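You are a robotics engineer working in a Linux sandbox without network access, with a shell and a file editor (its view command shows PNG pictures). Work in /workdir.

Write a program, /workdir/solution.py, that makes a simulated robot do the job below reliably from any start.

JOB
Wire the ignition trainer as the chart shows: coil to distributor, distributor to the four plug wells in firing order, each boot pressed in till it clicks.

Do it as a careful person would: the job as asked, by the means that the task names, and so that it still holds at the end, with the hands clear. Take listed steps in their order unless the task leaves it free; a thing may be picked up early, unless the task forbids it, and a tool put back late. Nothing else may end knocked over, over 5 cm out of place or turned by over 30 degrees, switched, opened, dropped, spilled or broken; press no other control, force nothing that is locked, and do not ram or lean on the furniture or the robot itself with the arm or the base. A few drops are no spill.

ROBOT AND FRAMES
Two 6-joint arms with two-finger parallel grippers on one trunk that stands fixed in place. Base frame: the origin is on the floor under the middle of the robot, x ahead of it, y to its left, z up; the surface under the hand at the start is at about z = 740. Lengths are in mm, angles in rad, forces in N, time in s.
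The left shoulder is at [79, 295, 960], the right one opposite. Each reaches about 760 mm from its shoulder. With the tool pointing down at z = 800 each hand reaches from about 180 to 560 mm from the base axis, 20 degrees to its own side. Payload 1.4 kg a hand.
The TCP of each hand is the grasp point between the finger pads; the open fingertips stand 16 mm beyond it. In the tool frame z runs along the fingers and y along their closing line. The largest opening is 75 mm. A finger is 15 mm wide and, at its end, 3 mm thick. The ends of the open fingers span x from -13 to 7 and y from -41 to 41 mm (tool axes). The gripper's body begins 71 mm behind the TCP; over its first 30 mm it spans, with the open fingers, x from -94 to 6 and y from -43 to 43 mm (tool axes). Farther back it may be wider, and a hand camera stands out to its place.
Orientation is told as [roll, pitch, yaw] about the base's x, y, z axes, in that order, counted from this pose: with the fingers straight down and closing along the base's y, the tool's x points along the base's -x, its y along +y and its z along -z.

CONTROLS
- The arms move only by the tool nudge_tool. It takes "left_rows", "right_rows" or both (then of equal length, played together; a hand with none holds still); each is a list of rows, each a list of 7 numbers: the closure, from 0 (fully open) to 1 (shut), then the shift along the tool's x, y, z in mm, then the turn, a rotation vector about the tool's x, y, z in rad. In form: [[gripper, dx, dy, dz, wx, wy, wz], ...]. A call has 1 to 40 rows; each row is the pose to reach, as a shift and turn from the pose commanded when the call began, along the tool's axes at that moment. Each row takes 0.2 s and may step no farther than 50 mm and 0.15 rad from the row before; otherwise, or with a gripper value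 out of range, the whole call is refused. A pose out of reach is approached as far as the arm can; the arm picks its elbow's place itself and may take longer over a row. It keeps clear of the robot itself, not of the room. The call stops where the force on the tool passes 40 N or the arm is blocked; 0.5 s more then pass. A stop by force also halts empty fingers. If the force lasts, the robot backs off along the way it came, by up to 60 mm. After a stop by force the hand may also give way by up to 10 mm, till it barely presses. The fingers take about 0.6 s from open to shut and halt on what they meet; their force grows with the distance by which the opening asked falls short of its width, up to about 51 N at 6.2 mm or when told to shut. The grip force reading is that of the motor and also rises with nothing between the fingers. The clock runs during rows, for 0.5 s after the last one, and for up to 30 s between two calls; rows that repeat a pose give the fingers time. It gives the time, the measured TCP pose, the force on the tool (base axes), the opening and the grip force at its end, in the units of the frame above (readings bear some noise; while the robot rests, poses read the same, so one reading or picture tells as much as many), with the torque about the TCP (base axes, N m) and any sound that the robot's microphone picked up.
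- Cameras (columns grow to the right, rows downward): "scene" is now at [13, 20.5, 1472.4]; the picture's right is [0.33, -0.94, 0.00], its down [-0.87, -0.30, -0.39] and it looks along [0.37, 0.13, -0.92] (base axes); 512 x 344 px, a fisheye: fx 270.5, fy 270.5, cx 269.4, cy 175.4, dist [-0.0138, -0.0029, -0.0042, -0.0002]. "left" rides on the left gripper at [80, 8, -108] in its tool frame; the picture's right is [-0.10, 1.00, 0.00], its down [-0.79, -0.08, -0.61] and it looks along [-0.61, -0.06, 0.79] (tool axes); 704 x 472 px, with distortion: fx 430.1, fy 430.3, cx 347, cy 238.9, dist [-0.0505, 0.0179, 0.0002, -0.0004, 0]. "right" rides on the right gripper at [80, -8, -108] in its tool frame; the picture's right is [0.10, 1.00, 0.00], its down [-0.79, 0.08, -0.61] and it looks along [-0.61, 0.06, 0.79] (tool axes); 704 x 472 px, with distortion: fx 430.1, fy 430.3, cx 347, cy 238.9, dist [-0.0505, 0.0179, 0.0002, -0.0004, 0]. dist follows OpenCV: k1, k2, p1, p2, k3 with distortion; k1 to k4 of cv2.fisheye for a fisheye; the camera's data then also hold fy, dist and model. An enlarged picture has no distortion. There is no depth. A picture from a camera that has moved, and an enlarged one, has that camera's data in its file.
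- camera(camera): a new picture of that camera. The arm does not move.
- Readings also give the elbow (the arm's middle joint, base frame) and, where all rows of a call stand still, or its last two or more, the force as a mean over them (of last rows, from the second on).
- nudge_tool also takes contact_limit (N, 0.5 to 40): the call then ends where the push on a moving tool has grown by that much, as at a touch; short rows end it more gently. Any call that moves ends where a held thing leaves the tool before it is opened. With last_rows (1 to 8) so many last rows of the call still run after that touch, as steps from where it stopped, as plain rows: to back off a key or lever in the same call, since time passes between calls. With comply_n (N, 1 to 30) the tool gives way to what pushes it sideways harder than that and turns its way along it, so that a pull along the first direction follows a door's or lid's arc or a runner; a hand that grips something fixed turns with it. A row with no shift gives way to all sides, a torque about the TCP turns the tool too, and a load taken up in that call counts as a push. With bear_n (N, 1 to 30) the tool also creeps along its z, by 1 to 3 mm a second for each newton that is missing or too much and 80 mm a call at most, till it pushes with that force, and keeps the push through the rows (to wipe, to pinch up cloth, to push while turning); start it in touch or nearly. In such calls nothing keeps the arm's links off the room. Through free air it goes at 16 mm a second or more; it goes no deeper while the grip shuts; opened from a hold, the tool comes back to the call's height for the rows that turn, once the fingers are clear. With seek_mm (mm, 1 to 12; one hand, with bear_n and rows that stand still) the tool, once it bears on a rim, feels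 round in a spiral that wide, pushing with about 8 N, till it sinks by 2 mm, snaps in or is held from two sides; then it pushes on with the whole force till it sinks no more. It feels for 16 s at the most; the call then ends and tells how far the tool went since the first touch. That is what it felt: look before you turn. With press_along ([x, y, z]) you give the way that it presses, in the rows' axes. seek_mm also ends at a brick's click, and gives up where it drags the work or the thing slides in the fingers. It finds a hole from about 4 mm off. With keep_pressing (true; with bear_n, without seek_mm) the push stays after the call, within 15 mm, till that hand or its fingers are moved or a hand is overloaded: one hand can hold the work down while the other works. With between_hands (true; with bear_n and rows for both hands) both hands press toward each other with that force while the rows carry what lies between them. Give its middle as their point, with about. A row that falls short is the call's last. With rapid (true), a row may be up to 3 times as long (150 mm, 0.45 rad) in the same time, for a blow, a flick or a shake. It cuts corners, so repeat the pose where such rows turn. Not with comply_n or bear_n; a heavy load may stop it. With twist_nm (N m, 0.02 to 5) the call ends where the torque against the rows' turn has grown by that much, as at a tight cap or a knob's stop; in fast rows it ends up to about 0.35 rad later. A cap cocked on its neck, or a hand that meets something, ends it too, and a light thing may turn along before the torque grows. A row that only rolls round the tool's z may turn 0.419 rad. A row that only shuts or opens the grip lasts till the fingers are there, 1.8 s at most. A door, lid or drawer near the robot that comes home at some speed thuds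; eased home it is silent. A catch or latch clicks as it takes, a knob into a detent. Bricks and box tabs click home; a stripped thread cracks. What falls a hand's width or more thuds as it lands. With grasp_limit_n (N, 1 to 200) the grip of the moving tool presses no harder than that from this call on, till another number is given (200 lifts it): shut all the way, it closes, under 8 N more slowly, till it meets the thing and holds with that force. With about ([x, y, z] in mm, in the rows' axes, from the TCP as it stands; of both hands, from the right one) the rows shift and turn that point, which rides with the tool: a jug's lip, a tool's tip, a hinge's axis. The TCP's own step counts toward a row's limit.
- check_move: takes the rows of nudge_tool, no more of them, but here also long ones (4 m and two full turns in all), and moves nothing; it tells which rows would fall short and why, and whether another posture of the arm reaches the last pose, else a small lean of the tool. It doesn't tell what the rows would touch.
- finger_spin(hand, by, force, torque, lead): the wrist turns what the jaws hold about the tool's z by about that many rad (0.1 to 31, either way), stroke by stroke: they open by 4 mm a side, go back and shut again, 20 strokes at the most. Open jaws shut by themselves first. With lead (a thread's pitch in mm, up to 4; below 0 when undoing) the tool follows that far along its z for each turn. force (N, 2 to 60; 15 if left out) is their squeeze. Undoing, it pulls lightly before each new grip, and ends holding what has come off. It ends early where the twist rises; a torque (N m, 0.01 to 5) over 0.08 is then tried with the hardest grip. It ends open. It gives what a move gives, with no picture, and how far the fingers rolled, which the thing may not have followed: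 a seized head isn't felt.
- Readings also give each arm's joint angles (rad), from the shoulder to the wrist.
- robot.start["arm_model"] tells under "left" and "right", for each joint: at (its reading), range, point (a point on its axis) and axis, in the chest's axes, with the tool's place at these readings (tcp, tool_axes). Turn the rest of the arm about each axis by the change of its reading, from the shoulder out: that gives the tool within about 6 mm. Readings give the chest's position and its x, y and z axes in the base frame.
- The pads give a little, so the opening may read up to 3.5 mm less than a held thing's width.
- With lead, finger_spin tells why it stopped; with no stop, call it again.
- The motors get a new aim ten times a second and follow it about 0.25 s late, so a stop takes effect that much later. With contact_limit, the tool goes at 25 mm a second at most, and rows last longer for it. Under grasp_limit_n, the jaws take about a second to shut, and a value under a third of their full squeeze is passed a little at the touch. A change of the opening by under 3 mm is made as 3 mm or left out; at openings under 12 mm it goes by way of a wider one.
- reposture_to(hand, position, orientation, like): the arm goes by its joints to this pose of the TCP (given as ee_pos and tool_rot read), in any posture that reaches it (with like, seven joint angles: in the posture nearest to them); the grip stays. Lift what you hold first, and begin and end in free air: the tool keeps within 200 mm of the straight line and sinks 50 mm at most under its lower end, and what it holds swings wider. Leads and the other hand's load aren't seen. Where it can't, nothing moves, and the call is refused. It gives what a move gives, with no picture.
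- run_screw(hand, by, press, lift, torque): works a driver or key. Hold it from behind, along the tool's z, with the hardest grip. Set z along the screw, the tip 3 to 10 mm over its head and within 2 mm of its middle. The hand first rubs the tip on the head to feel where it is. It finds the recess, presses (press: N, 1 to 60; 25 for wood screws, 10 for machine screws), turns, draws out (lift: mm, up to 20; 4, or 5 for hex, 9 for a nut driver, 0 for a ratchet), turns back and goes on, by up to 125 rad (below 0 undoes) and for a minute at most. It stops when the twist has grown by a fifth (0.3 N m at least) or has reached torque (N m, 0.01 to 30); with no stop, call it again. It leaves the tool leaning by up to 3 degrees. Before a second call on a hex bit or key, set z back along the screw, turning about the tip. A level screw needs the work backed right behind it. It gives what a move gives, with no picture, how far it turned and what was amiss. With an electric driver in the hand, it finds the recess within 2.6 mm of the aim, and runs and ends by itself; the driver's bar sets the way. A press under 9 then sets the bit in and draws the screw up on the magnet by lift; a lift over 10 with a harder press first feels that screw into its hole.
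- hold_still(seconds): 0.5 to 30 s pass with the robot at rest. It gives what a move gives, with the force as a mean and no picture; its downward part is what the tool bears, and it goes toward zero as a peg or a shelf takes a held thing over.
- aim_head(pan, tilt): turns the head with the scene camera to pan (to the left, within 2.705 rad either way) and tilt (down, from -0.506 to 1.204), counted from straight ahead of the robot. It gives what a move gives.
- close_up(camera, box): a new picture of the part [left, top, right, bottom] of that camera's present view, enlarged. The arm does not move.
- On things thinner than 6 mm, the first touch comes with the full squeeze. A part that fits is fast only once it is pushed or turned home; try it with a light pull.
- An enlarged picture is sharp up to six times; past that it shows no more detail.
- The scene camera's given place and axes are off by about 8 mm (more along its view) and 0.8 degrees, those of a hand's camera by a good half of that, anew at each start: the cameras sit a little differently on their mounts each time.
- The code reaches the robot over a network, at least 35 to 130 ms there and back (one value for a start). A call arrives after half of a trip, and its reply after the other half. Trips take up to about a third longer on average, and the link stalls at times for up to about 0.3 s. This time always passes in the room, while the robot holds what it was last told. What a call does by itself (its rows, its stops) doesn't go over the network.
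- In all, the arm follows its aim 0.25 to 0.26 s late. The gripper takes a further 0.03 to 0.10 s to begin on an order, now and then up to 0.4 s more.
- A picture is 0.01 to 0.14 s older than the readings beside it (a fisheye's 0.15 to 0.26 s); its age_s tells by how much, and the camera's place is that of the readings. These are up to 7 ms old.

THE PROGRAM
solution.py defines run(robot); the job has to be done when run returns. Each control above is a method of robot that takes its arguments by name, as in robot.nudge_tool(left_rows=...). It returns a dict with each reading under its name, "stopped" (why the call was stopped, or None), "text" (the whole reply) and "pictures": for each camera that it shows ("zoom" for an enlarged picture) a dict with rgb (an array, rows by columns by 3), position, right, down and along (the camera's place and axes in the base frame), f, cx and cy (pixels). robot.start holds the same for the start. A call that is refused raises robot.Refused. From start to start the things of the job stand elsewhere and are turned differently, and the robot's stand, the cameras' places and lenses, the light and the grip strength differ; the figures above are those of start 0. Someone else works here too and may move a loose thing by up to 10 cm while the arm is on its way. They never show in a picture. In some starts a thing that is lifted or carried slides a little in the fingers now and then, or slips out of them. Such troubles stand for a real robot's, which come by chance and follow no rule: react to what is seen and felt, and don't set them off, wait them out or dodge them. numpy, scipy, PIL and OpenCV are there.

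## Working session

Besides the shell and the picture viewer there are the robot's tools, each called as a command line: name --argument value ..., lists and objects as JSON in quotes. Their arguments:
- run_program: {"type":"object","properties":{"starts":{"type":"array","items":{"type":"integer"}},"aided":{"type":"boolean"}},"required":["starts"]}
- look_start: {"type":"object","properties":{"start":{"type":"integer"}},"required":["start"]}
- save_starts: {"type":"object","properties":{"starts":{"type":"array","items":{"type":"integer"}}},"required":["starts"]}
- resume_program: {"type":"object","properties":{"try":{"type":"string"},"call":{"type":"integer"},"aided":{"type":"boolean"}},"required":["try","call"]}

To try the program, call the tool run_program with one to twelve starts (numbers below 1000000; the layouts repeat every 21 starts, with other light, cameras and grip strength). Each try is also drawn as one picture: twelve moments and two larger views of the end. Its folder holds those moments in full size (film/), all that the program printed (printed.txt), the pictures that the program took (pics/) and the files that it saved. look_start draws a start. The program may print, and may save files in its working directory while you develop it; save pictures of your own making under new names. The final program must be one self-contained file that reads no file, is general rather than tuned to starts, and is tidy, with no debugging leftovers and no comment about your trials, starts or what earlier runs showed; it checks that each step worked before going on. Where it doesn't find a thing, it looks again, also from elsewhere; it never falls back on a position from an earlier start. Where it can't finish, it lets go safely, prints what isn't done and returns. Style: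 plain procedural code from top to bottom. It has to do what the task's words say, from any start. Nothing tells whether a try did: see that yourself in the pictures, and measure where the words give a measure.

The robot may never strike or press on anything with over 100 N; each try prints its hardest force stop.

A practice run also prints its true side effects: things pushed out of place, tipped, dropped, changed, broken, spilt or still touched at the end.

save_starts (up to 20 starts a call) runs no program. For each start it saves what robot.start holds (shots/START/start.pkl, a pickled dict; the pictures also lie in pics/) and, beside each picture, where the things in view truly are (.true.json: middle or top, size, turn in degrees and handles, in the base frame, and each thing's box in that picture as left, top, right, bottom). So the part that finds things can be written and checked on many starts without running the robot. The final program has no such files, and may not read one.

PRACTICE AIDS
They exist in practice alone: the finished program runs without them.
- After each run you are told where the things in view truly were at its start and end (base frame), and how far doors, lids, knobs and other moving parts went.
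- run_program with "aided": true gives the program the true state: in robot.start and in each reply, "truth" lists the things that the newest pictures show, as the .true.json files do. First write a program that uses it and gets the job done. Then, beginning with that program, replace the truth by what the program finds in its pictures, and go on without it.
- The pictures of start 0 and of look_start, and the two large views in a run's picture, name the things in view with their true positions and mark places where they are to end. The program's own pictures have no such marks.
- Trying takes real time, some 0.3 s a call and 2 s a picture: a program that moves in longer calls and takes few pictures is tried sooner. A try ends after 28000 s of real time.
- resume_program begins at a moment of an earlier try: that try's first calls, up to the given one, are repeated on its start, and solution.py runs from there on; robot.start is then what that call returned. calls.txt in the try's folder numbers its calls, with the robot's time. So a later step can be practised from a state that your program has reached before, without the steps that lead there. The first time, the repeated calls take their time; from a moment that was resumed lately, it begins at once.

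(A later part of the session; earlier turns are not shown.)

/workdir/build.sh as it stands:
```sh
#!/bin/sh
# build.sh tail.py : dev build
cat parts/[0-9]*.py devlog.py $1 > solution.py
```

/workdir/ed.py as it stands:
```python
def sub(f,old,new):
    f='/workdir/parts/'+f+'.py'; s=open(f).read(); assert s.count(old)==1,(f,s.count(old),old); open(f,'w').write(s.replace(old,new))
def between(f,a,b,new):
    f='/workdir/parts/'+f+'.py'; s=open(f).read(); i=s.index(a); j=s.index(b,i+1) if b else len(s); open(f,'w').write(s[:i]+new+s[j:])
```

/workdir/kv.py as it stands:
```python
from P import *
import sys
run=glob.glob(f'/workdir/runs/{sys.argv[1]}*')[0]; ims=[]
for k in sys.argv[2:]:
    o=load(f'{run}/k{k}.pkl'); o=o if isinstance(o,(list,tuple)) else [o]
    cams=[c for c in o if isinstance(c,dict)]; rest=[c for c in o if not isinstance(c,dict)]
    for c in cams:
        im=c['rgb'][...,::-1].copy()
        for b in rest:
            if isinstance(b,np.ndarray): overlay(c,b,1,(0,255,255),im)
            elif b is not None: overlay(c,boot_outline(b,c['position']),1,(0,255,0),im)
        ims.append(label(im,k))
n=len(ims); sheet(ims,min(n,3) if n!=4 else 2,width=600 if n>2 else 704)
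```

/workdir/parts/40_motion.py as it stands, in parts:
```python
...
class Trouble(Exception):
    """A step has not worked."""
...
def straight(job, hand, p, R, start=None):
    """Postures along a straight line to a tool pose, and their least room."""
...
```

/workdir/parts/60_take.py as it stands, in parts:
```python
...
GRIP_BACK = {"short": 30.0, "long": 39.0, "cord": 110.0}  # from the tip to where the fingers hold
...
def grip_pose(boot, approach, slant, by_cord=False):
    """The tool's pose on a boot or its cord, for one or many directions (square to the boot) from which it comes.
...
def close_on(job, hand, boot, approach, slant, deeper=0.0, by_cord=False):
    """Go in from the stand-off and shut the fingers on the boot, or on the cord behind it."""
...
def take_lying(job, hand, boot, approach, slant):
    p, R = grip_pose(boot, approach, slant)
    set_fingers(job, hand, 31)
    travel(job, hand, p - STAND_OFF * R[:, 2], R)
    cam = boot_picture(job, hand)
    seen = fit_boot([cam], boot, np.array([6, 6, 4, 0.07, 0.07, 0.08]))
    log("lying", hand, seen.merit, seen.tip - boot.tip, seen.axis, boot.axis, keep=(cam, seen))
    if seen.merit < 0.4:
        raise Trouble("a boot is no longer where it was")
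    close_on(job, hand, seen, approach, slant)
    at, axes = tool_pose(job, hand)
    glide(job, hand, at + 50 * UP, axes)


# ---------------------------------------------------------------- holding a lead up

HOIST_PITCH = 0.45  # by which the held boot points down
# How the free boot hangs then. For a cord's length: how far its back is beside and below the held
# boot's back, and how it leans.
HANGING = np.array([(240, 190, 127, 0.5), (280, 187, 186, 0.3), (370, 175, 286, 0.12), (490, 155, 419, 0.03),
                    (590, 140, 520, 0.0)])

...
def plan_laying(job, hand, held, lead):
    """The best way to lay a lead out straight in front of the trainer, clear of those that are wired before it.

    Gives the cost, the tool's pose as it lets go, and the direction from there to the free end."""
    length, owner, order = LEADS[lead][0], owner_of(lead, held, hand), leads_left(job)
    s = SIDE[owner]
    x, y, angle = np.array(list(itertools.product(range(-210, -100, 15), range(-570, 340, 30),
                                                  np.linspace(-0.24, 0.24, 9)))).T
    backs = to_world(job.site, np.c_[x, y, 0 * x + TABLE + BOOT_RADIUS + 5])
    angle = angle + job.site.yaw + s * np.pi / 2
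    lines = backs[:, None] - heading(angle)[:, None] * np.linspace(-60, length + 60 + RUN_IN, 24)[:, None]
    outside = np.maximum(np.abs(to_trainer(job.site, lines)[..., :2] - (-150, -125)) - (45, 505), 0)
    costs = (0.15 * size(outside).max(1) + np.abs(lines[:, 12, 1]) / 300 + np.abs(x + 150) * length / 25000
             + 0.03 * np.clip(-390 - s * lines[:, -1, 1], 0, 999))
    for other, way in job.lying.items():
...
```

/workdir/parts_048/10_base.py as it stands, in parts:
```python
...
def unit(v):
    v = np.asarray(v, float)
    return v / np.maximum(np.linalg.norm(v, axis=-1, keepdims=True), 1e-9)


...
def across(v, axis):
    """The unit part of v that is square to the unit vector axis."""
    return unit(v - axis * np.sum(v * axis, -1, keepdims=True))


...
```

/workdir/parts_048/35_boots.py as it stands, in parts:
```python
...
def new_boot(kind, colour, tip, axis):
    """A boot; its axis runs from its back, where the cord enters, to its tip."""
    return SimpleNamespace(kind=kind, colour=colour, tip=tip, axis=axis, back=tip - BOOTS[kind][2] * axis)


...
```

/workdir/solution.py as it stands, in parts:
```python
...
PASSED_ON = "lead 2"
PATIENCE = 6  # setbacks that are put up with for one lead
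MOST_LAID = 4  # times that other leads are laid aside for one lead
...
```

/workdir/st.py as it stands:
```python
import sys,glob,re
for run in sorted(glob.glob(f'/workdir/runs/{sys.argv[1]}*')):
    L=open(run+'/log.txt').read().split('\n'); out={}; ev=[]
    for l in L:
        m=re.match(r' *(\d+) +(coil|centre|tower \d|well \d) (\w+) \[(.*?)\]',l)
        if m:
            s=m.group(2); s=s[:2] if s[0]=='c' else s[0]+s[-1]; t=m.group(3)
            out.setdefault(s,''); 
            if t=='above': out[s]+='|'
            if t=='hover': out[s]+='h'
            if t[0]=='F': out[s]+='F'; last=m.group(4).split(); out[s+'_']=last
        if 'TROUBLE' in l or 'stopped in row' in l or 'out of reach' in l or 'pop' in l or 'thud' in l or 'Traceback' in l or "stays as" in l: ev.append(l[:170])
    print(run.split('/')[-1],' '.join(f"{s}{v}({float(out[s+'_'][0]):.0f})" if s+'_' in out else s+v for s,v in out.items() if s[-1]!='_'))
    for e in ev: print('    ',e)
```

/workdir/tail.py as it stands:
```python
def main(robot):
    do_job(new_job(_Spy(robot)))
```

```bash
cd /workdir && sed -n 373,420p runs/056_start29/log.txt | cut -c1-200; sed -n 428,452p runs/056_start29/calls.txt | cut -c1-200; grep -h "at grip" runs/05[246]*/log.txt | awk '{print}' | python3 -c "
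import sys,re,numpy as np
L=[]
for l in sys.stdin:
    v=[float(x) for x in re.findall(r'-?\d+\.?\d*(?:e-?\d+)?',l)][1:4]; L.append(v)
L=np.array(L); print(len(L)); print(np.percentile(L,[0,2,10,50,90,98,100],axis=0).round(1))"; python kv.py 056_start29 119 120 122
```

```text
 431 lying right 0.81 [2.43 4.73 0.72] [-0.12 -0.99  0.02] [-0.11 -0.99 -0.  ] [k119]
 434 at grip [ -1.01  -8.89 -14.27] [ 0.01 -0.02 -0.  ] 
 435 opening 0.0 38.4 
 437 TROUBLE the right hand has missed a boot [k120]
 437 STEP lead 2 [] 792.7 
 437 CHECKPOINT begin2437 
 443 survey ['l0.8:21.0', 's0.8:21.0'] {} [k121]
 443 option left long [421.18 -19.07 748.99] 1.0 18.41 1.0 0.8 0.13 
 443 option left long [421.18 -19.07 748.99] -1.57 11.85 1.0 0.8 0.13 
 443 option right long [421.18 -19.07 748.99] 1.17 7.44 1.0 0.8 0.13 
 443 option right long [421.18 -19.07 748.99] 1.57 9.73 1.0 0.8 0.13 
 443 option left short [424.13 469.03 749.02] 1.07 10.47 1.0 0.76 0.34 
 443 option left short [424.13 469.03 749.02] 1.57 10.21 1.0 0.76 0.34 
 443 option left short [424.13 469.03 749.02] -1.57 11.21 1.0 0.76 0.34 
 446 lying right 0.72 [2.01 2.72 0.7 ] [ 0.05 -1.   -0.06] [ 0.01 -1.   -0.  ] [k122]
 449 at grip [ 0.26 -3.31 -8.58] [ 0. -0. -0.] 
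 450 opening 9.7 55.4 
 451 STEP lead 2 ['right'] 824.6 
 452 hoist 0.37 [ 357.36 -196.37 1157.12] [-0.01  0.12 -0.99] [ 0.73 -0.05 -0.68] 0.38 
 452 haul 0.0 53.32 47.32 [ 47.32 140.34] 0.06 
 455 held right 0.65 [36.6   0.37 32.45] 68.31 -0.06 0.49 10.0 [k123]
 455 grip right 17.89 0.46 
 458 spot 1.0 [-6.73 -4.21 -3.36] [ 0.01  0.08 -1.  ] [k124]
 460 spot 0.98 [-0.44 -7.39 -0.14] [ 0.01  0.11 -0.99] [k125]
 460 hanging 0.0 850.7 
 462 spot 0.98 [-0.23 -5.9   0.16] [ 0.01  0.1  -1.  ] [k126]
 462 hanging 0.56 852.2 
 464 spot 0.98 [-0.18 -5.93  0.07] [ 0.01  0.1  -1.  ] [k127]
 464 hanging 0.76 853.7 
 464 final [349.2  -10.62 866.67] [ 0.01  0.1  -0.99] 
 466 at grip [-0.91 -1.83 -3.94] [-0. -0. -0.] 
 467 opening 5.7 55.3 
 467 STEP lead 2 ['left', 'right'] 860.9 
 470 held right 0.86 [37.14 -0.24 31.44] 70.91 -0.01 0.35 10.0 [k128]
 470 grip right 18.58 0.31 
 470 CHECKPOINT frontwell2 
 475 held right 0.88 [37.11 -0.08 31.57] 71.27 -0.01 -0.0 15.9 [k129]
 475 trainer 0.67 0.09 [-1.97 -4.47 -0.12] [k130]
 475   well 2 above [-3.23 -2.73 20.12] tilt [-0.2  0.3] wind [ 2 -2  3 -8  1  1] droop [ 2 -1  1 -8  1  1] 873 
 478 held right 0.86 [37.09 -0.07 31.58] 71.2 -0.01 0.0 15.9 [k131]
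 478 trainer 0.65 0.53 [2.31 1.76 0.23] [k132]
 478   well 2 hover [6.81 0.68 9.43] tilt [-0.1  0.2] wind [  0   2   0 -13  -3  -1] droop [  2   0   1 -10   0   1] 876 
 485 aim [1.28 1.47 0.96 4.52 0.73] 
 486 held right 0.89 [37.08 -0.02 31.61] 71.11 -0.01 -0.0 15.9 
 486 trainer 0.4 0.45 [0. 0. 0.] [k133]
 486   well 2 low [3.89 0.1  5.81] tilt [0.1 0.1] wind [0 0 3 0 1 0] droop [1 1 4 0 0 1] 888 
 486 aim [0.69] 
 488 trainer 0.31 0.38 [0. 0. 0.] [k134]
428 770.0 s close_up
429 775.3 s nudge_tool
430 783.4 s nudge_tool
431 783.5 s camera
432 785.7 s nudge_tool
433 787.0 s nudge_tool
434 789.5 s nudge_tool
435 791.1 s nudge_tool
436 792.7 s nudge_tool
437 792.8 s camera
438 801.8 s nudge_tool
439 801.9 s camera
440 802.0 s close_up
441 802.0 s close_up
442 802.1 s close_up
443 802.2 s close_up
444 807.4 s nudge_tool
445 815.5 s nudge_tool
446 815.5 s camera
447 817.6 s nudge_tool
448 819.0 s nudge_tool
449 821.2 s nudge_tool
450 822.8 s nudge_tool
451 824.6 s nudge_tool
452 826.2 s nudge_tool
127
[[ -2.   -8.9 -67.3]
 [ -1.8  -3.4 -42.3]
 [ -1.   -1.7  -5.4]
 [  0.2  -0.1  -3.4]
 [  1.4   1.   -1. ]
 [  3.2   1.9  -0.1]
 [  6.9   9.6   0.5]]
```

View /workdir/v/m.png

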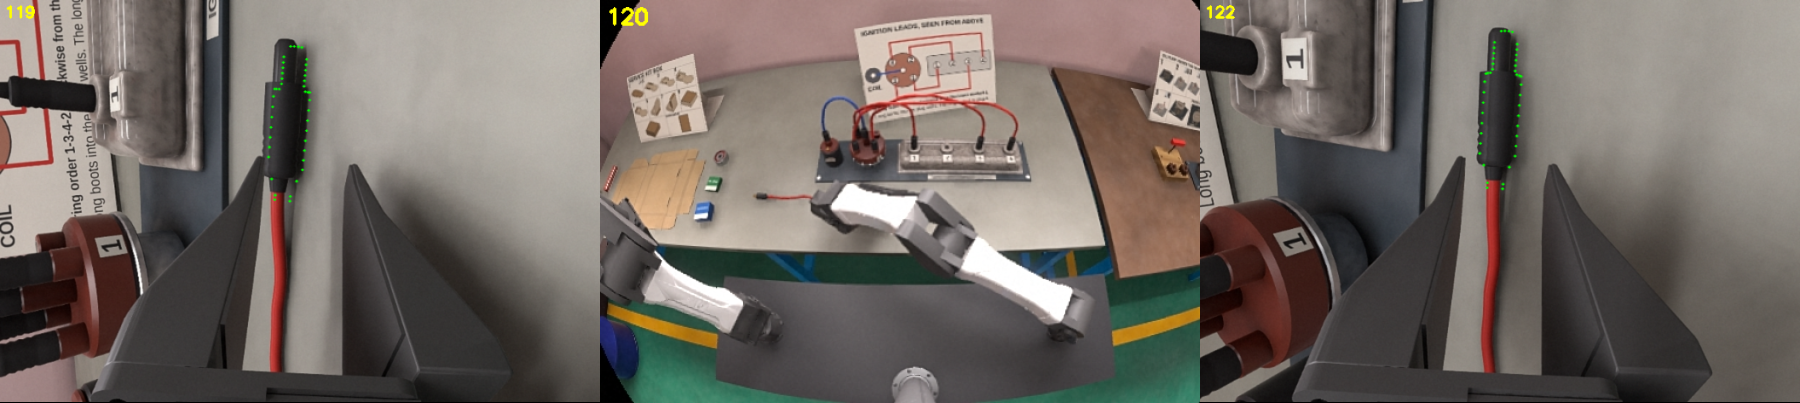

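```bash
cd /workdir && cp -r parts parts_056 && python - <<'E'
from ed import *
sub('60_take','''        raise Trouble("a boot is no longer where it was")
    close_on(job, hand, seen, approach, slant)
''','''        raise Trouble("a boot is no longer where it was")
    # Where the arm cannot quite turn to the boot as it is seen now, the fingers turn the boot as they shut.
    back = GRIP_BACK[boot.kind]
    for share in (1, 0.5, 0):
        axis = unit(share * seen.axis + (1 - share) * boot.axis)
        aimed = new_boot(boot.kind, boot.colour, seen.tip + back * (axis - seen.axis), axis)
        p, R = grip_pose(aimed, across(approach, axis), slant)
        if straight(job, hand, p, R)[1] > 0.015:
            break
    else:
        raise Trouble("a boot lies just out of reach")
    close_on(job, hand, aimed, approach, slant)
''')
sub('60_take','range(-570, 340, 30)','range(-510, 340, 30)')
E
cat parts/55_look.py parts/35_boots.py
```

```text
# ---------------------------------------------------------------- finding the leads

FLAT_FROM, FLAT_SIZE = np.array([110.0, 400, TABLE + BOOT_RADIUS]), (392, 1100)  # far left corner; rows, columns
COVERED = 0.73  # the share of its light that a cord keeps at most where something lies on it


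def flat_view(site, cams):
    """Pictures of the scene camera joined into one that looks straight down, a pixel to the mm."""
    eye, (rows, columns) = cams[0]["position"], FLAT_SIZE
    down, right, f = (FLAT_FROM - to_trainer(site, eye)) * (1, 1, -1)
    view = placed({"f": f, "cx": right, "cy": down}, eye, -site.axes.T[[1, 0, 2]])
    points = at_height(view, np.stack(np.meshgrid(np.arange(columns), np.arange(rows)), -1), FLAT_FROM[2])
    rgb, best = np.zeros((rows, columns, 3), np.float32), np.zeros((rows, columns))
    for cam in cams:
        pixels = project(cam, points)
        inside = np.minimum(pixels, np.subtract(cam["rgb"].shape[1::-1], 1) - pixels).min(-1)
        rgb = np.where((inside > best)[..., None], sample(cam["rgb"].astype(np.float32), pixels), rgb)
        best = np.maximum(best, inside)
    table = np.median(rgb[200:][best[200:] > 0], 0)
    rgb[best == 0] = table
    cast = np.log(table + 20)
    return tinted(prepared(dict(view, rgb=rgb.astype(np.uint8))), cast - cast.mean())


def resting_places(site, cam, pixels):
    """Where things seen at these pixels are, if they lie on the table or on the trainer."""
    heights = np.arange(860, TABLE + BOOT_RADIUS - 1, -3.0)
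    places = at_height(cam, pixels[:, None], heights[:, None])
    lands = gap_to(TRAINER_SOLIDS, to_trainer(site, places - BOOT_RADIUS * UP)) < 0
    lands[:, -1] = True
    return places[np.arange(len(pixels)), lands.argmax(1)]


def cord_ends(cam, colour, reach, step):
    """Pixels of dark rubber that have the cord's colour within reach (px)."""
    near = cv2.dilate(cam[colour], np.ones((2 * reach + 1,) * 2, np.uint8))
    return step * np.argwhere(((near > 0.6) & (cam["rubber"] > 0.6))[::step, ::step])[:, ::-1].astype(float)


def loose_boots(site, view):
    """The boots that lie about, the surest first."""
    found, ways = [], heading(np.linspace(0, 2 * np.pi, 60, endpoint=False))
    for kind, colour in (("short", "blue"), ("short", "red"), ("long", "red")):
        pixels = cord_ends(view, colour, 8, 2)
        backs = np.repeat(resting_places(site, view, pixels), len(ways), 0)
        axes = np.tile(ways, (len(pixels), 1))
        likely = np.flatnonzero([sample(view[colour], project(view, (back - 10 * ways)[:, None]))[:, 0] > 0.5
                                 for back in backs[::len(ways)]])
        for chunk in np.array_split(likely, 1 + len(likely) // 20000) if len(likely) else ():
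            tips = backs[chunk] + BOOTS[kind][2] * axes[chunk]
            merit = boot_merit([view], new_boot(kind, colour, tips, axes[chunk]))
            found += [(m, new_boot(kind, colour, *pose)) for m, *pose in zip(merit, tips, axes[chunk]) if m > 0.25]
    boots, taken = [], np.zeros((1, 1, 3))
    for _, boot in sorted(found, key=lambda entry: -entry[0]):
        if np.mean(size(np.linspace(boot.back, boot.tip, 6) - taken).min(0) < 12) < 0.5:
            boots.append(fit_boot([view], boot, np.array([2, 2, 0.1, 0.01, 0.01, 0.07])))
            taken = np.vstack([taken, np.linspace(boots[-1].back, boots[-1].tip, 12)[:, None]])
    return boots


def trace_cords(view, boots, colour):
    """For each two boots, the best lit way between them along cords of this colour, and under other things.

    Its dips are the places where it gets dark, as a cord does where something lies on it."""
    from_cord = ndimage.distance_transform_edt(np.maximum(view["red"], view["blue"]) < 0.5)
    ends = project(view, [boot.back - 10 * boot.axis for boot in boots])[:, ::-1]
    ends = np.clip(np.round(ends).astype(int), 1, np.subtract(FLAT_SIZE, 2))
    way = (from_cord < 4) | (from_cord < 28) & (view["rubber"] > 0.5)
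    way[tuple(ends.T)], way[[0, -1]], way[:, [0, -1]] = True, False, False
    nodes, index, cords = np.argwhere(way), np.cumsum(way).reshape(way.shape) - 1, {}
    beside = nodes + np.array([(0, 1), (1, 0), (1, 1), (1, -1)])[:, None]
    step, a = np.nonzero(way[beside[..., 0], beside[..., 1]])
    b, ends = index[tuple(beside[step, a].T)], index[tuple(ends.T)]
    glow = view["smooth"][way] @ ((1, -1, 0) if colour == "red" else (-1, 0, 1))
    glow /= np.percentile(np.r_[glow[view[colour][way] > 0.5], 100], 85)
    costs = size(nodes[a] - nodes[b]) * (1 + 4 * np.clip(2 - glow[a] - glow[b], 0, 2))
    graph = coo_matrix((costs, (a, b)), (len(nodes),) * 2)
    before = dijkstra(graph, directed=False, indices=ends, return_predecessors=True)[1]
    for first, second in itertools.permutations(range(len(boots)), 2):
        path = [ends[first]]
        while before[second, path[-1]] >= 0:
            path.append(before[second, path[-1]])
        if len(path) > 100:
            pixels = ndimage.gaussian_filter1d(nodes[path, ::-1].astype(float), 3, axis=0, mode="nearest")
            shade = glow[path] / ndimage.maximum_filter1d(np.maximum(glow[path], 0.1), 61)
            runs, count = ndimage.label(ndimage.minimum_filter1d(shade[8:-8], 25) < COVERED)
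            dips = [8 + np.where(runs == run + 1, shade[8:-8], 1).argmin() for run in range(count)]
            cords[first, second] = SimpleNamespace(pixels=pixels, dips=pixels[dips], shown=np.mean(glow[path] > 0.4),
                                                   length=(size(np.diff(pixels, axis=0)).sum() + 14) / 1.017)
    return cords


def boot_for(socket):
    """The kind and the colour of the boot that belongs in a socket."""
    return "long" if "well" in socket else "short", "blue" if socket in ("coil", "centre") else "red"


def sort_out(site, view, boots, leads):
    """Give each boot its odds of belonging to each of the leads, by the lengths of the cords between.

    Tells how each lead lies: the places along it, and those where it passes under something."""
    cords, choices = {colour: trace_cords(view, boots, colour) for colour in ("red", "blue")}, []
    for lead in leads:
        (left, colour), (right, _) = (boot_for(socket) for socket in LEADS[lead][1:])
        options = [(0.002 * boot.merit, None, a) for a, boot in enumerate(boots)
                   if boot.colour == colour and boot.kind in (left, right)]
        for (a, b), cord in cords[colour].items():
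            if (boots[a].kind, boots[b].kind) == (left, right):
                doubt = 6 + 2 * np.sum(resting_places(site, view, cord.pixels[::10])[:, 2] > 770)
                weight = boots[a].merit * boots[b].merit * cord.shown ** 6 * 0.3 ** len(cord.dips) * 6 / doubt
                options.append((weight / (1 + ((cord.length - LEADS[lead][0]) / doubt) ** 2) ** 1.5, cord, a, b))
        choices.append(sorted(options, key=lambda option: -option[0])[:8] + [(0.0005, None)])
    odds, guesses = np.zeros((len(boots), len(leads))), []
    for choice in itertools.product(*choices):
        used = [k for option in choice for k in option[2:]]
        if len(set(used)) == len(used):
            guesses.append((np.prod([option[0] for option in choice]), choice))
            for column, option in enumerate(choice):
                odds[list(option[2:]), column] += guesses[-1][0]
    for boot, row in zip(boots, odds / sum(weight for weight, _ in guesses)):
        boot.odds = dict(zip(leads, row))
    lying = {}
    for lead, (_, cord, *ends) in zip(leads, max(guesses, key=lambda guess: guess[0])[1]):
        if ends:
            places, dips = np.linspace(boots[ends[0]].tip, boots[ends[0]].back, 6), np.zeros((0, 3))
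            if cord:
                along = resting_places(site, view, np.vstack([cord.dips, cord.pixels[::10]]))
                dips, along = np.split(along, [len(cord.dips)])
                places = np.vstack([places, along, np.linspace(boots[ends[1]].back, boots[ends[1]].tip, 6)])
            lying[lead] = SimpleNamespace(places=places, dips=dips)
    return lying


def times_under(lying, lead, other):
    """At how many places a lead goes under something where the other lead passes."""
    if lead == other or lead not in lying:
        return 0
    return np.sum(size(lying[other].places - lying[lead].dips[:, None]).min(1) < 18)


def crossings(a, b):
    """How often two lines of places cross, as seen from above."""
    def straddled(p, q):
        return np.diff(np.cross(np.diff(p, axis=0)[:, None], q - p[:-1, None])[..., 2] > 0, axis=1)

    return np.sum(straddled(a, b) & straddled(b, a).T)


def uppermost(lying, lead):
    """The top one of the leads that lie on this one, or itself; and with it the lead that it may be twisted with."""
    pile = [lead]
    while above := [other for other in lying if other not in pile and times_under(lying, pile[-1], other)]:
        pile.append(min(above, key=lambda other: len(lying[other].dips)))
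    top = pile[-1]
    for other in lying.keys() - {top} if top in lying else ():
        count, below = crossings(lying[top].places, lying[other].places), times_under(lying, other, top)
        if count and (below and times_under(lying, top, other) or count % 2 == 0 and below < 2):
            return [top, other]
    return [top]


def survey(job):
    """A flat view of the table with the hands out of the way, and the loose boots in it."""
    for hand in SIDE:
        park(job, hand)
    scene_picture(job)
    view = flat_view(job.site, [scene_picture(job, to_world(job.site, (-130, y, 745)), 62)
                                for y in (230, -10, -250, -500)])
    seated = project(view, [mouth_of(job, socket) + up * UP for socket in job.seated for up in (10, 30, 50)] or [-UP])
    boots = [boot for boot in loose_boots(job.site, view)
             if boot.merit > 0.3 and size(seated - project(view, boot.back)).min() > 22]
    job.lying = sort_out(job.site, view, boots, leads_left(job)) if boots else {}
    log("survey", [f"{b.kind[0]}{b.merit:.1f}:{max(b.odds,key=b.odds.get)[-1]}{max(b.odds.values()):.1f}" for b in boots], {lead[-1]: len(way.dips) for lead, way in job.lying.items() if len(way.dips)}, keep=view)
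    return view, boots


# ---------------------------------------------------------------- boots in pictures

def ramp(values, low, high):
    return np.clip((values - low) / (high - low), 0, 1).astype(np.float32)


def tinted(cam, cast=0.0):
    """The picture with maps of its light, and of how much each pixel looks like cord, brass or rubber."""
    r, g, b = np.moveaxis(cam["tones"] - cast, -1, 0)
    red, blue = ramp(r - g, 0.55, 0.85), ramp(b - r, 0.4, 0.7)
    brass = ramp(g - b, 0.1, 0.25) * ramp(r - b, 0.25, 0.45) * (1 - red)
    light = np.max([r, g, b], 0).astype(np.float32)
    level = np.percentile(light, 65)
    return dict(cam, red=red, blue=blue, brass=brass, light=light,
                rubber=ramp(level - light, 0.3, 0.55) * (1 - red) * (1 - blue))


def new_boot(kind, colour, tip, axis):
    """A boot; its axis runs from its back, where the cord enters, to its tip."""
    return SimpleNamespace(kind=kind, colour=colour, tip=tip, axis=axis, back=tip - BOOTS[kind][2] * axis)


def boot_merit(cams, boots):
    """How much the pictures look like each of many boots, from 0 to 1."""
    def look(name, alongs, asides=(0,)):
        along, aside = np.array(list(itertools.product(alongs, asides)), float).T[:, :, None]
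        places = boots.back[:, None] + along * boots.axis[:, None] + aside * side[:, None]
        return sample(cam[name], project(cam, places))

    nose, radius, length = BOOTS[boots.kind]
    body, snout = np.linspace(3, length - nose - 3, 4), length - nose + np.array([0.3, 0.7]) * nose
    merit = 1.0
    for cam in cams:
        side = unit(np.cross(boots.axis, boots.back - cam["position"]))
        cord = np.sort(look(boots.colour, (-9, -13, -18, -23), (-1.5, 1.5)), 1)[:, 3:].mean(1)
        dark = np.c_[look("rubber", body, (-7, 0, 7)), look("rubber", (-3.5,), (-2, 2))].mean(1)
        front = look("brass" if boots.kind == "short" else "rubber", snout, (2 - radius, radius - 2)).mean(1)
        level = np.median(look("light", body, (-4, 4)), 1)[:, None]
        around = np.c_[look("light", body, (-11, 11)), look("light", snout, (-radius - 3, radius + 3)),
                       look("light", (length + 3,), (-2, 2)), look("light", (-5,), (-8, 8))]
        around = ramp(around - level, 0.1, 0.5).mean(1)
        merit = merit * (0.05 + 0.95 * cord) * dark ** 2 * (0.1 + 0.9 * front) * (0.2 + 0.8 * around)
    return merit ** (1 / len(cams))


def boot_outline(boot, eye, shown=99.0):
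    """A boot's edges as seen from the eye, as far back as it is shown behind its nose."""
    def face(back, r, tone, angles, outward):
        centre = tip - back * axis
        edges = arc(centre, r, tone, np.array(angles), side, toward * np.sign((centre - eye) @ outward))
        edges[:, 2] = outward
        return edges

    nose, radius, length = BOOTS[boot.kind]
    tip, axis, tone = boot.tip, boot.axis, BRASS if boot.kind == "short" else DARK
    toward = across(eye - tip, axis)
    side, corners = np.cross(axis, toward), np.linspace(0.3, np.arccos((radius + 0.7) / 8.9), 3)
    corners = np.r_[corners, np.pi - corners]
    parts = [flanks(eye, tip - 3.5 * axis, tip - (nose - 1.5) * axis, radius, tone, 6),
             flanks(eye, tip - (nose + 1) * axis, tip - min(length - 3, nose + shown) * axis, 8.95, DARK, 8),
             face(0, radius - 1.7, tone, np.r_[0.8:2.34:4j], axis), face(nose, 8.9, DARK, corners, axis)]
    if boot.kind == "short" or shown < length:
        # Only the edge at the nose's root tells a boot that leans toward the eye from one that leans away.
        shoulder, span = tip - nose * axis, np.linspace(1.5 - radius, radius - 1.5, int(radius) + (boot.kind == "long"))
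        root = radius if (eye - shoulder) @ axis > 0 else 8.9
        parts.append(arc(shoulder, root, DARK if boot.kind == "short" else -DARK, np.arccos(span / root), side, toward))
        parts[-1][:, 2] = axis
    if shown > length:
        parts += [face(length, 7.5, DARK, corners[[1, 4]], -axis),
                  flanks(eye, tip - (length + 8) * axis, tip - (length + 13) * axis, 4, ANY, 2)]
    return np.concatenate(parts)


def moved_boot(boot, values):
    """The boot, or as many as there are values, after a shift of its middle and a small turn about it."""
    half, axis = BOOTS[boot.kind][2] / 2, unit(boot.axis + np.cross(values[..., 3:], boot.axis))
    return new_boot(boot.kind, boot.colour, boot.tip + values[..., :3] + half * (axis - boot.axis), axis)


def fit_boot(cams, boot, spread):
    """Fit a boot to pictures, given the spread of its shift and turn. Its merit tells how well that went."""
    def views_of(values):
        return [(cam, boot_outline(moved_boot(boot, values), cam["position"])) for cam in cams]

    dice, best = np.random.default_rng(0), np.zeros((30, 6))
    for scale in (1.0, 0.5, 0.3, 0.15):
        draws = np.vstack([best, *(best + scale * dice.standard_normal((60, 30, 6)))])
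        merit = boot_merit(cams, moved_boot(boot, draws * spread)) - 0.004 * np.sum(draws ** 2, 1)
        best = draws[np.argsort(-merit)[:30]]
    reach = np.clip(1.6 * cams[0]["f"] / ((boot.tip - cams[0]["position"]) @ cams[0]["along"]), 2, 6)
    values, _, fit = adjust(views_of, np.zeros(6), np.diag(spread) ** 2, best[0] * spread, (reach, reach, 2, 2), 0.8)
    boot = moved_boot(boot, values)
    boot.merit = np.sqrt(max(merit.max(), 0) * fit)
    return boot


def fit_held(cams, boot, narrowed, spread):
    """Fit a held boot, which the fingers have narrowed by about that share, to pictures in the tool's frame.

    spread is that of its shift along itself, across the fingers and out of them, of its pitch and
    its lean, and of the narrowing."""
    def moved(values):
        return moved_boot(boot, np.r_[values[:3] @ axes, values[3:5] @ axes[1:]])

    def views_of(values):
        edges = boot_outline(moved(values), cams[0]["position"], 9)
        edges[:, 0, 1] -= (edges[:, 0, 1] - moved(values).tip[1]) * (narrowed + values[5])
        return [(cam, edges) for cam in cams]

    axes, cov, fits = np.array([boot.axis, Y, np.cross(boot.axis, Y)]), np.diag(spread) ** 2, []
    for pitch in (-spread[3], 0.0, spread[3]):
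        start = search(views_of, np.r_[0, 0, 0, pitch, 0, 0], cov * np.diag([1, 1, 1, 0.1, 1, 1]), 3000)[0]
        values = adjust(views_of, np.zeros(6), cov, start, (6, 4, 3, 2), 0.7)[0]
        fits.append((np.mean([support(views_of(values), within) for within in (0.5, 1.0, 1.5)]), values))
    merit, values = max(fits, key=lambda fit: fit[0] - 0.01 * np.sum((fit[1] / spread) ** 2))
    boot = moved(values)
    boot.merit, boot.narrowed = merit, narrowed + values[5]
    return boot
```

```bash
cd /workdir && python - <<'E'
from ed import *
sub('10_base','PATIENCE = 6 ','PATIENCE = 10 ')
E
./build.sh inject.py && python -m py_compile solution.py
```

```text
(no output)
```

run_program --starts '[100,101,102,103]'

```text
start 100: the program ran to its end; ended at 1521 s after 956 calls; force stops 0; side effects: none; picture: runs/057_start100/film.png
truly, at the start (base frame, mm): blue coil lead middle [322.0, 243.0, 745.0]; short boot middle [312.0, 390.0, 749.0], turned 4.0 degrees; short boot middle [332.0, 96.0, 749.0], turned -176.0 degrees; shortest red lead middle [323.0, -194.0, 745.0]; short boot middle [330.0, -27.0, 749.0], turned -1.0 degrees; long boot middle [317.0, -372.0, 749.0], turned 178.0 degrees; short red lead middle [306.0, -3.0, 745.0]; short boot middle [308.0, 210.0, 749.0], turned 7.0 degrees; long boot middle [304.0, -226.0, 749.0], turned 4.0 degrees; long red lead middle [250.0, -95.0, 744.0]; short boot middle [246.0, 177.0, 749.0], turned 3.0 degrees; long boot middle [254.0, -378.0, 749.0], turned -180.0 degrees; longest red lead middle [204.0, -35.0, 744.0]; short boot middle [199.0, 288.0, 749.0], turned 101.0 degrees; long boot middle [208.0, -368.0, 749.0], turned 1.0 degrees
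truly, at the end (base frame, mm): blue coil lead middle [450.0, 173.0, 934.0]; short boot middle [445.0, 228.0, 851.0], turned -178.0 degrees; short boot middle [446.0, 123.0, 857.0], turned -2.0 degrees; shortest red lead middle [436.0, 46.0, 924.0]; short boot middle [419.0, 98.0, 843.0], turned 0.0 degrees; long boot middle [445.0, -3.0, 812.0], turned -131.0 degrees; short red lead middle [345.0, -2.0, 874.0]; short boot middle [221.0, 91.0, 758.0], turned 61.0 degrees; long boot middle [445.0, -91.0, 812.0], turned -145.0 degrees; long red lead middle [430.0, -20.0, 952.0]; short boot middle [420.0, 147.0, 843.0], turned 142.0 degrees; long boot middle [445.0, -179.0, 812.0], turned 131.0 degrees; longest red lead middle [434.0, -57.0, 964.0]; long boot middle [445.0, -267.0, 812.0], turned -136.0 degrees; thermostat carton middle [275.0, 635.0, 754.0], turned -84.0 degrees; oil seal carton middle [375.0, 632.0, 749.0], turned -95.0 degrees
truly, parts that move: brown kit box inner wall turns from 90 (shut) to 0 (open) degrees: -0 at the start, -0 to -0 on the way, -0 at the end
inject coil lead hoist
Setback: a boot has slipped out of the left hand.
inject lead 1 second
Setback: a boot has slipped out of the left hand.
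inject lead 3 left
Setback: a boot has slipped out of the left hand.
inject lead 4 hoist
Setback: a boot has slipped out of the right hand.
Setback: a hanging boot does not come to rest.
Setback: a hanging boot was lost from view.
inject lead 2 pass
Setback: a boot has slipped out of the left hand.
Setback: a pose is out of the right arm's reach.
Setback: a pose is out of the right arm's reach.
Setback: a pose is out of the right arm's reach.
Setback: a pose is out of the right arm's reach.
Setback: a pose is out of the right arm's reach.
Setback: a pose is out of the right arm's reach.
Setback: a pose is out of the right arm's reach.
Setback: a pose is out of the right arm's reach.
Setback: a pose is out of the right arm's reach.
Setback: a pose is out of the right arm's reach.
Not done: lead 2.

start 101: the program ran to its end; ended at 1467 s after 813 calls; force stops 1, the hardest at 40 N; side effects: none; picture: runs/057_start101/film.png
truly, at the start (base frame, mm): blue coil lead middle [322.0, 277.0, 745.0]; short boot middle [308.0, 424.0, 749.0], turned 3.0 degrees; short boot middle [343.0, 132.0, 749.0], turned -169.0 degrees; shortest red lead middle [338.0, -180.0, 745.0]; short boot middle [323.0, -13.0, 749.0], turned 7.0 degrees; long boot middle [356.0, -357.0, 749.0], turned -174.0 degrees; short red lead middle [301.0, 6.0, 746.0]; short boot middle [284.0, 217.0, 753.0], turned -180.0 degrees; long boot middle [308.0, -217.0, 749.0], turned 0.0 degrees; long red lead middle [265.0, 94.0, 746.0]; short boot middle [268.0, 366.0, 749.0], turned 2.0 degrees; long boot middle [246.0, -188.0, 750.0], turned -142.0 degrees; longest red lead middle [244.0, -6.0, 744.0]; short boot middle [207.0, 315.0, 749.0], turned 6.0 degrees; long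 boot middle [288.0, -336.0, 749.0], turned 8.0 degrees; wiring chart middle [703.0, 50.0, 873.0], turned -96.0 degrees
truly, at the end (base frame, mm): blue coil lead middle [455.0, 228.0, 934.0]; short boot middle [445.0, 278.0, 851.0], turned 6.0 degrees; short boot middle [445.0, 173.0, 857.0], turned -161.0 degrees; shortest red lead middle [446.0, 101.0, 923.0]; short boot middle [420.0, 149.0, 843.0], turned -80.0 degrees; long boot middle [445.0, 47.0, 812.0], turned -53.0 degrees; short red lead middle [448.0, 50.0, 938.0]; short boot middle [470.0, 148.0, 843.0], turned 18.0 degrees; long boot middle [445.0, -41.0, 812.0], turned -159.0 degrees; long red lead middle [435.0, 30.0, 953.0]; short boot middle [420.0, 198.0, 843.0], turned 133.0 degrees; long boot middle [445.0, -128.0, 812.0], turned -22.0 degrees; longest red lead middle [437.0, -3.0, 959.0]; short boot middle [470.0, 199.0, 843.0], turned 73.0 degrees; long boot middle [445.0, -217.0, 812.0], turned 16.0 degrees; thermostat carton middle [275.0, 685.0, 754.0], turned -84.0 degrees
truly, parts that move: brown kit box left front ear turns from 90 (shut) to 0 (open) degrees: -0 at the start, -0 to -0 on the way, -0 at the end; brown kit box inner wall turns from 90 (shut) to 0 (open) degrees: -0 at the start, -0 to -0 on the way, -0 at the end
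inject coil lead second
Setback: a boot has slipped out of the left hand.
inject lead 1 hoist
Setback: a boot has slipped out of the right hand.
inject lead 3 second
Setback: a boot has slipped out of the left hand.
Setback: the right hand has to take its boot anew.
inject lead 4 right
Setback: a boot has slipped out of the right hand.
inject lead 2 hoist
Setback: a boot has slipped out of the right hand.
All five leads are plugged in.

start 102: the program ran to its end; ended at 1487 s after 803 calls; force stops 2, the hardest at 45 N; side effects: none; picture: runs/057_start102/film.png
truly, at the start (base frame, mm): blue coil lead middle [447.0, 285.0, 745.0]; short boot middle [454.0, 432.0, 749.0], turned -2.0 degrees; short boot middle [440.0, 137.0, 749.0], turned 177.0 degrees; shortest red lead middle [408.0, -165.0, 745.0]; short boot middle [418.0, 2.0, 749.0], turned -1.0 degrees; long boot middle [395.0, -342.0, 749.0], turned 174.0 degrees; short red lead middle [387.0, -7.0, 745.0]; short boot middle [388.0, 206.0, 749.0], turned 172.0 degrees; long boot middle [377.0, -230.0, 749.0], turned -3.0 degrees; long red lead middle [351.0, 26.0, 744.0]; short boot middle [345.0, 299.0, 749.0], turned 4.0 degrees; long boot middle [357.0, -257.0, 749.0], turned -179.0 degrees; longest red lead middle [309.0, 58.0, 744.0]; short boot middle [314.0, 380.0, 749.0], turned 139.0 degrees; long boot middle [303.0, -275.0, 749.0], turned -1.0 degrees
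truly, at the end (base frame, mm): blue coil lead middle [555.0, 230.0, 934.0]; short boot middle [546.0, 173.0, 857.0], turned 30.0 degrees; short boot middle [545.0, 278.0, 851.0], turned -176.0 degrees; shortest red lead middle [551.0, 103.0, 920.0]; short boot middle [520.0, 149.0, 843.0], turned 8.0 degrees; long boot middle [545.0, 47.0, 812.0], turned 158.0 degrees; short red lead middle [548.0, 50.0, 939.0]; short boot middle [570.0, 148.0, 843.0], turned 4.0 degrees; long boot middle [545.0, -41.0, 812.0], turned -146.0 degrees; long red lead middle [537.0, 22.0, 951.0]; short boot middle [521.0, 198.0, 843.0], turned -115.0 degrees; long boot middle [545.0, -129.0, 813.0], turned 26.0 degrees; longest red lead middle [540.0, -10.0, 964.0]; long boot middle [545.0, -217.0, 812.0], turned 102.0 degrees; thermostat carton middle [375.0, 685.0, 754.0], turned -84.0 degrees; oil seal carton middle [475.0, 682.0, 749.0], turned -95.0 degrees
truly, parts that move: brown kit box left front ear turns from 90 (shut) to 0 (open) degrees: -0 at the start, -0 to -0 on the way, -0 at the end
inject coil lead left
Setback: a boot has slipped out of the left hand.
inject lead 1 right
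Setback: a boot has slipped out of the right hand.
inject lead 3 hoist
Setback: a boot has slipped out of the left hand.
inject lead 4 second
Setback: a boot has slipped out of the left hand.
inject lead 2 second
Setback: a boot has slipped out of the right hand.
All five leads are plugged in.

start 103: the program ran to its end; ended at 1643 s after 965 calls; force stops 0; side effects: none; picture: runs/057_start103/film.png
truly, at the start (base frame, mm): blue coil lead middle [406.0, 299.0, 745.0]; short boot middle [435.0, 444.0, 749.0], turned -11.0 degrees; short boot middle [376.0, 155.0, 749.0], turned 168.0 degrees; shortest red lead middle [369.0, -198.0, 746.0]; short boot middle [383.0, -31.0, 749.0], turned 174.0 degrees; long boot middle [366.0, -376.0, 749.0], turned -2.0 degrees; short red lead middle [363.0, 29.0, 751.0]; short boot middle [349.0, 239.0, 749.0], turned 179.0 degrees; long boot middle [423.0, -184.0, 755.0], turned 13.0 degrees; long red lead middle [306.0, 2.0, 744.0]; short boot middle [290.0, 273.0, 749.0], turned 13.0 degrees; long boot middle [263.0, -274.0, 749.0], turned -19.0 degrees; longest red lead middle [262.0, 88.0, 744.0]; short boot middle [274.0, 410.0, 749.0], turned 60.0 degrees; long boot middle [249.0, -245.0, 749.0], turned 177.0 degrees
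truly, at the end (base frame, mm): blue coil lead middle [504.0, 230.0, 935.0]; short boot middle [496.0, 173.0, 857.0], turned 30.0 degrees; short boot middle [495.0, 278.0, 851.0], turned 127.0 degrees; shortest red lead middle [495.0, 106.0, 922.0]; short boot middle [470.0, 149.0, 843.0], turned 8.0 degrees; long boot middle [496.0, 47.0, 812.0], turned -141.0 degrees; short red lead middle [497.0, 55.0, 936.0]; short boot middle [520.0, 148.0, 843.0], turned 2.0 degrees; long boot middle [495.0, -41.0, 812.0], turned 111.0 degrees; long red lead middle [486.0, 33.0, 953.0]; short boot middle [470.0, 198.0, 843.0], turned -40.0 degrees; long boot middle [495.0, -128.0, 812.0], turned 142.0 degrees; longest red lead middle [493.0, -8.0, 964.0]; short boot middle [519.0, 198.0, 843.0], turned -170.0 degrees; long boot middle [495.0, -216.0, 812.0], turned 87.0 degrees; thermostat carton middle [325.0, 685.0, 754.0], turned -84.0 degrees
truly, parts that move: brown kit box inner wall turns from 90 (shut) to 0 (open) degrees: -0 at the start, -0 to -0 on the way, -0 at the end; brown kit box left front ear turns from 90 (shut) to 0 (open) degrees: -0 at the start, -0 to -0 on the way, -0 at the end
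Setback: the right hand has taken its boot badly.
inject coil lead right
Setback: a boot has slipped out of the right hand.
inject lead 1 left
Setback: a boot has slipped out of the left hand.
inject lead 3 right
Setback: a boot has slipped out of the right hand.
inject lead 4 left
Setback: a boot has slipped out of the left hand.
inject lead 2 right
Setback: a boot has slipped out of the right hand.
Setback: the left hand holds its boot badly.
All five leads are plugged in.
```

```bash
cd /workdir; grep -n "INJECT\|TROUBLE\|STEP\|CHECKPOINT" runs/057_start100/log.txt | tail -48 | cut -c1-160; python st.py 057 | cut -c1-250
```

```text
319: 382 STEP lead 3 ['left', 'right'] 721.9 
322: 385 CHECKPOINT frontwell3 
346: 418 STEP lead 3 ['left'] 777.2 
349: 421 CHECKPOINT fronttower3 
509: 602 STEP lead 4 [] 990.8 
510: 602 CHECKPOINT begin4602 
521: 617 STEP lead 4 ['right'] 1027.8 
524: 620 INJECT lead 4 hoist right 
526: 625 TROUBLE a boot has slipped out of the right hand [k188]
527: 627 STEP lead 4 [] 1050.9 
528: 627 CHECKPOINT begin4627 
536: 642 STEP lead 4 ['left'] 1084.2 
566: 676 TROUBLE a hanging boot does not come to rest [k205]
567: 676 STEP lead 4 ['left'] 1179.1 
574: 687 TROUBLE a hanging boot was lost from view [k209]
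575: 687 STEP lead 4 ['left'] 1213.3 
592: 706 STEP lead 4 ['left', 'right'] 1256.8 
595: 709 CHECKPOINT frontwell4 
619: 734 STEP lead 4 ['left'] 1301.3 
622: 737 CHECKPOINT fronttower4 
642: 765 STEP lead 2 [] 1345.9 
643: 765 CHECKPOINT begin2765 
656: 780 STEP lead 2 ['right'] 1382.3 
671: 797 STEP lead 2 ['left', 'right'] 1420.7 
674: 800 CHECKPOINT frontwell2 
694: 822 STEP lead 2 ['left'] 1460.2 
695: 824 INJECT lead 2 pass left 
696: 829 TROUBLE a boot has slipped out of the left hand [k248]
697: 831 STEP lead 2 [] 1474.1 
707: 845 TROUBLE a pose is out of the right arm's reach [k249]
708: 845 STEP lead 2 [] 1491.5 
718: 857 TROUBLE a pose is out of the right arm's reach [k250]
719: 857 STEP lead 2 [] 1494.6 
729: 869 TROUBLE a pose is out of the right arm's reach [k251]
730: 869 STEP lead 2 [] 1497.7 
740: 881 TROUBLE a pose is out of the right arm's reach [k252]
741: 881 STEP lead 2 [] 1500.9 
751: 893 TROUBLE a pose is out of the right arm's reach [k253]
752: 893 STEP lead 2 [] 1504.0 
762: 905 TROUBLE a pose is out of the right arm's reach [k254]
763: 905 STEP lead 2 [] 1507.2 
773: 917 TROUBLE a pose is out of the right arm's reach [k255]
774: 917 STEP lead 2 [] 1510.4 
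784: 929 TROUBLE a pose is out of the right arm's reach [k256]
785: 929 STEP lead 2 [] 1513.6 
795: 941 TROUBLE a pose is out of the right arm's reach [k257]
796: 941 STEP lead 2 [] 1516.7 
806: 953 TROUBLE a pose is out of the right arm's reach [k258]
057_start100 ce|hF(-0) co|hF(1) w1|hF|hhF(3) t1|hF(1) w3|hF(3) t3|hhhF(0) w4|hF(3) t4|hF(-1) w2|hF(2)
       48   ! nudge_tool None ['heard: thud, thud'] 
       52 TROUBLE a boot has slipped out of the left hand [k13]
      218 TROUBLE a boot has slipped out of the left hand [k59]
      233   ! nudge_tool None ['heard: pop'] 
      357   ! nudge_tool None ['heard: thud'] 
      361 TROUBLE a boot has slipped out of the left hand [k97]
      621   ! nudge_tool None ['heard: thud, thud, thud'] 
      625 TROUBLE a boot has slipped out of the right hand [k188]
      676 TROUBLE a hanging boot does not come to rest [k205]
      687 TROUBLE a hanging boot was lost from view [k209]
      829 TROUBLE a boot has slipped out of the left hand [k248]
      845 TROUBLE a pose is out of the right arm's reach [k249]
      857 TROUBLE a pose is out of the right arm's reach [k250]
      869 TROUBLE a pose is out of the right arm's reach [k251]
      881 TROUBLE a pose is out of the right arm's reach [k252]
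      893 TROUBLE a pose is out of the right arm's reach [k253]
      905 TROUBLE a pose is out of the right arm's reach [k254]
      917 TROUBLE a pose is out of the right arm's reach [k255]
      929 TROUBLE a pose is out of the right arm's reach [k256]
      941 TROUBLE a pose is out of the right arm's reach [k257]
      953 TROUBLE a pose is out of the right arm's reach [k258]
057_start101 ce|hF|hF(0) co|hF(1) w1|hF(3) t1|hF(1) w3|hF|hF(2) t3|hF(2) w4|hF(4) t4|hF(1) w2|hF(3) t2|hF(0)
       93 TROUBLE a boot has slipped out of the left hand [k27]
      109   ! nudge_tool None ['heard: pop'] 
      199   ! nudge_tool None ['heard: thud'] 
      203 TROUBLE a boot has slipped out of the right hand [k52]
      387   ! nudge_tool None ['heard: thud'] 
      391 TROUBLE a boot has slipped out of the left hand [k100]
      409   ! nudge_tool None ['heard: pop'] 
      436 TROUBLE the right hand has to take its boot anew [k108]
      564   ! nudge_tool None ['heard: thud'] 
      568 TROUBLE a boot has slipped out of the right hand [k147]
      675   ! nudge_tool None ['heard: thud'] 
      679 TROUBLE a boot has slipped out of the right hand [k178]
      790   ! nudge_tool stopped in row 15 (right hand): the force on the tool passed its limit at 40 N (the readings are from after the stop); the commanded pose is now the m
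057_start102 ce|hF(-0) co|hF(1) w1|hF(3) t1|hF(-1) w3|hF(0) t3|hF(-1) w4|hF|hF(3) t4|hF(-1) w2|hF|hF(4) t2|hF(1)
       67 TROUBLE a boot has slipped out of the left hand [k18]
      181 TROUBLE a boot has slipped out of the right hand [k49]
      280   ! nudge_tool None ['heard: thud'] 
      284 TROUBLE a boot has slipped out of the left hand [k75]
      362   ! nudge_tool stopped in row 14 (right hand): the force on the tool passed its limit at 40 N (the readings are from after the stop); the commanded pose is now the m
      461   ! nudge_tool None ['heard: thud'] 
      465 TROUBLE a boot has slipped out of the left hand [k122]
      484   ! nudge_tool None ['heard: pop'] 
      645 TROUBLE a boot has slipped out of the right hand [k167]
      666   ! nudge_tool None ['heard: pop'] 
      670   ! nudge_tool stopped in row 11 (right hand): the force on the tool passed its limit at 45 N (the readings are from after the stop); the commanded pose is now the m
057_start103 ce|hF(-0) co|hF(1) w1|hhhF(-2) t1|hF(1) w3|hF(0) t3|hF(-0) w4|hhFF(3) t4|hF(0) w2|hFF(3) t2|hF(0)
       68 TROUBLE the right hand has taken its boot badly [k19]
       94 TROUBLE a boot has slipped out of the right hand [k26]
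      249 TROUBLE a boot has slipped out of the left hand [k64]
      569 TROUBLE a boot has slipped out of the right hand [k181]
      702   ! nudge_tool None ['heard: thud'] 
      706 TROUBLE a boot has slipped out of the left hand [k217]
      826 TROUBLE a boot has slipped out of the right hand [k250]
      834 TROUBLE the left hand holds its boot badly [k252]
```

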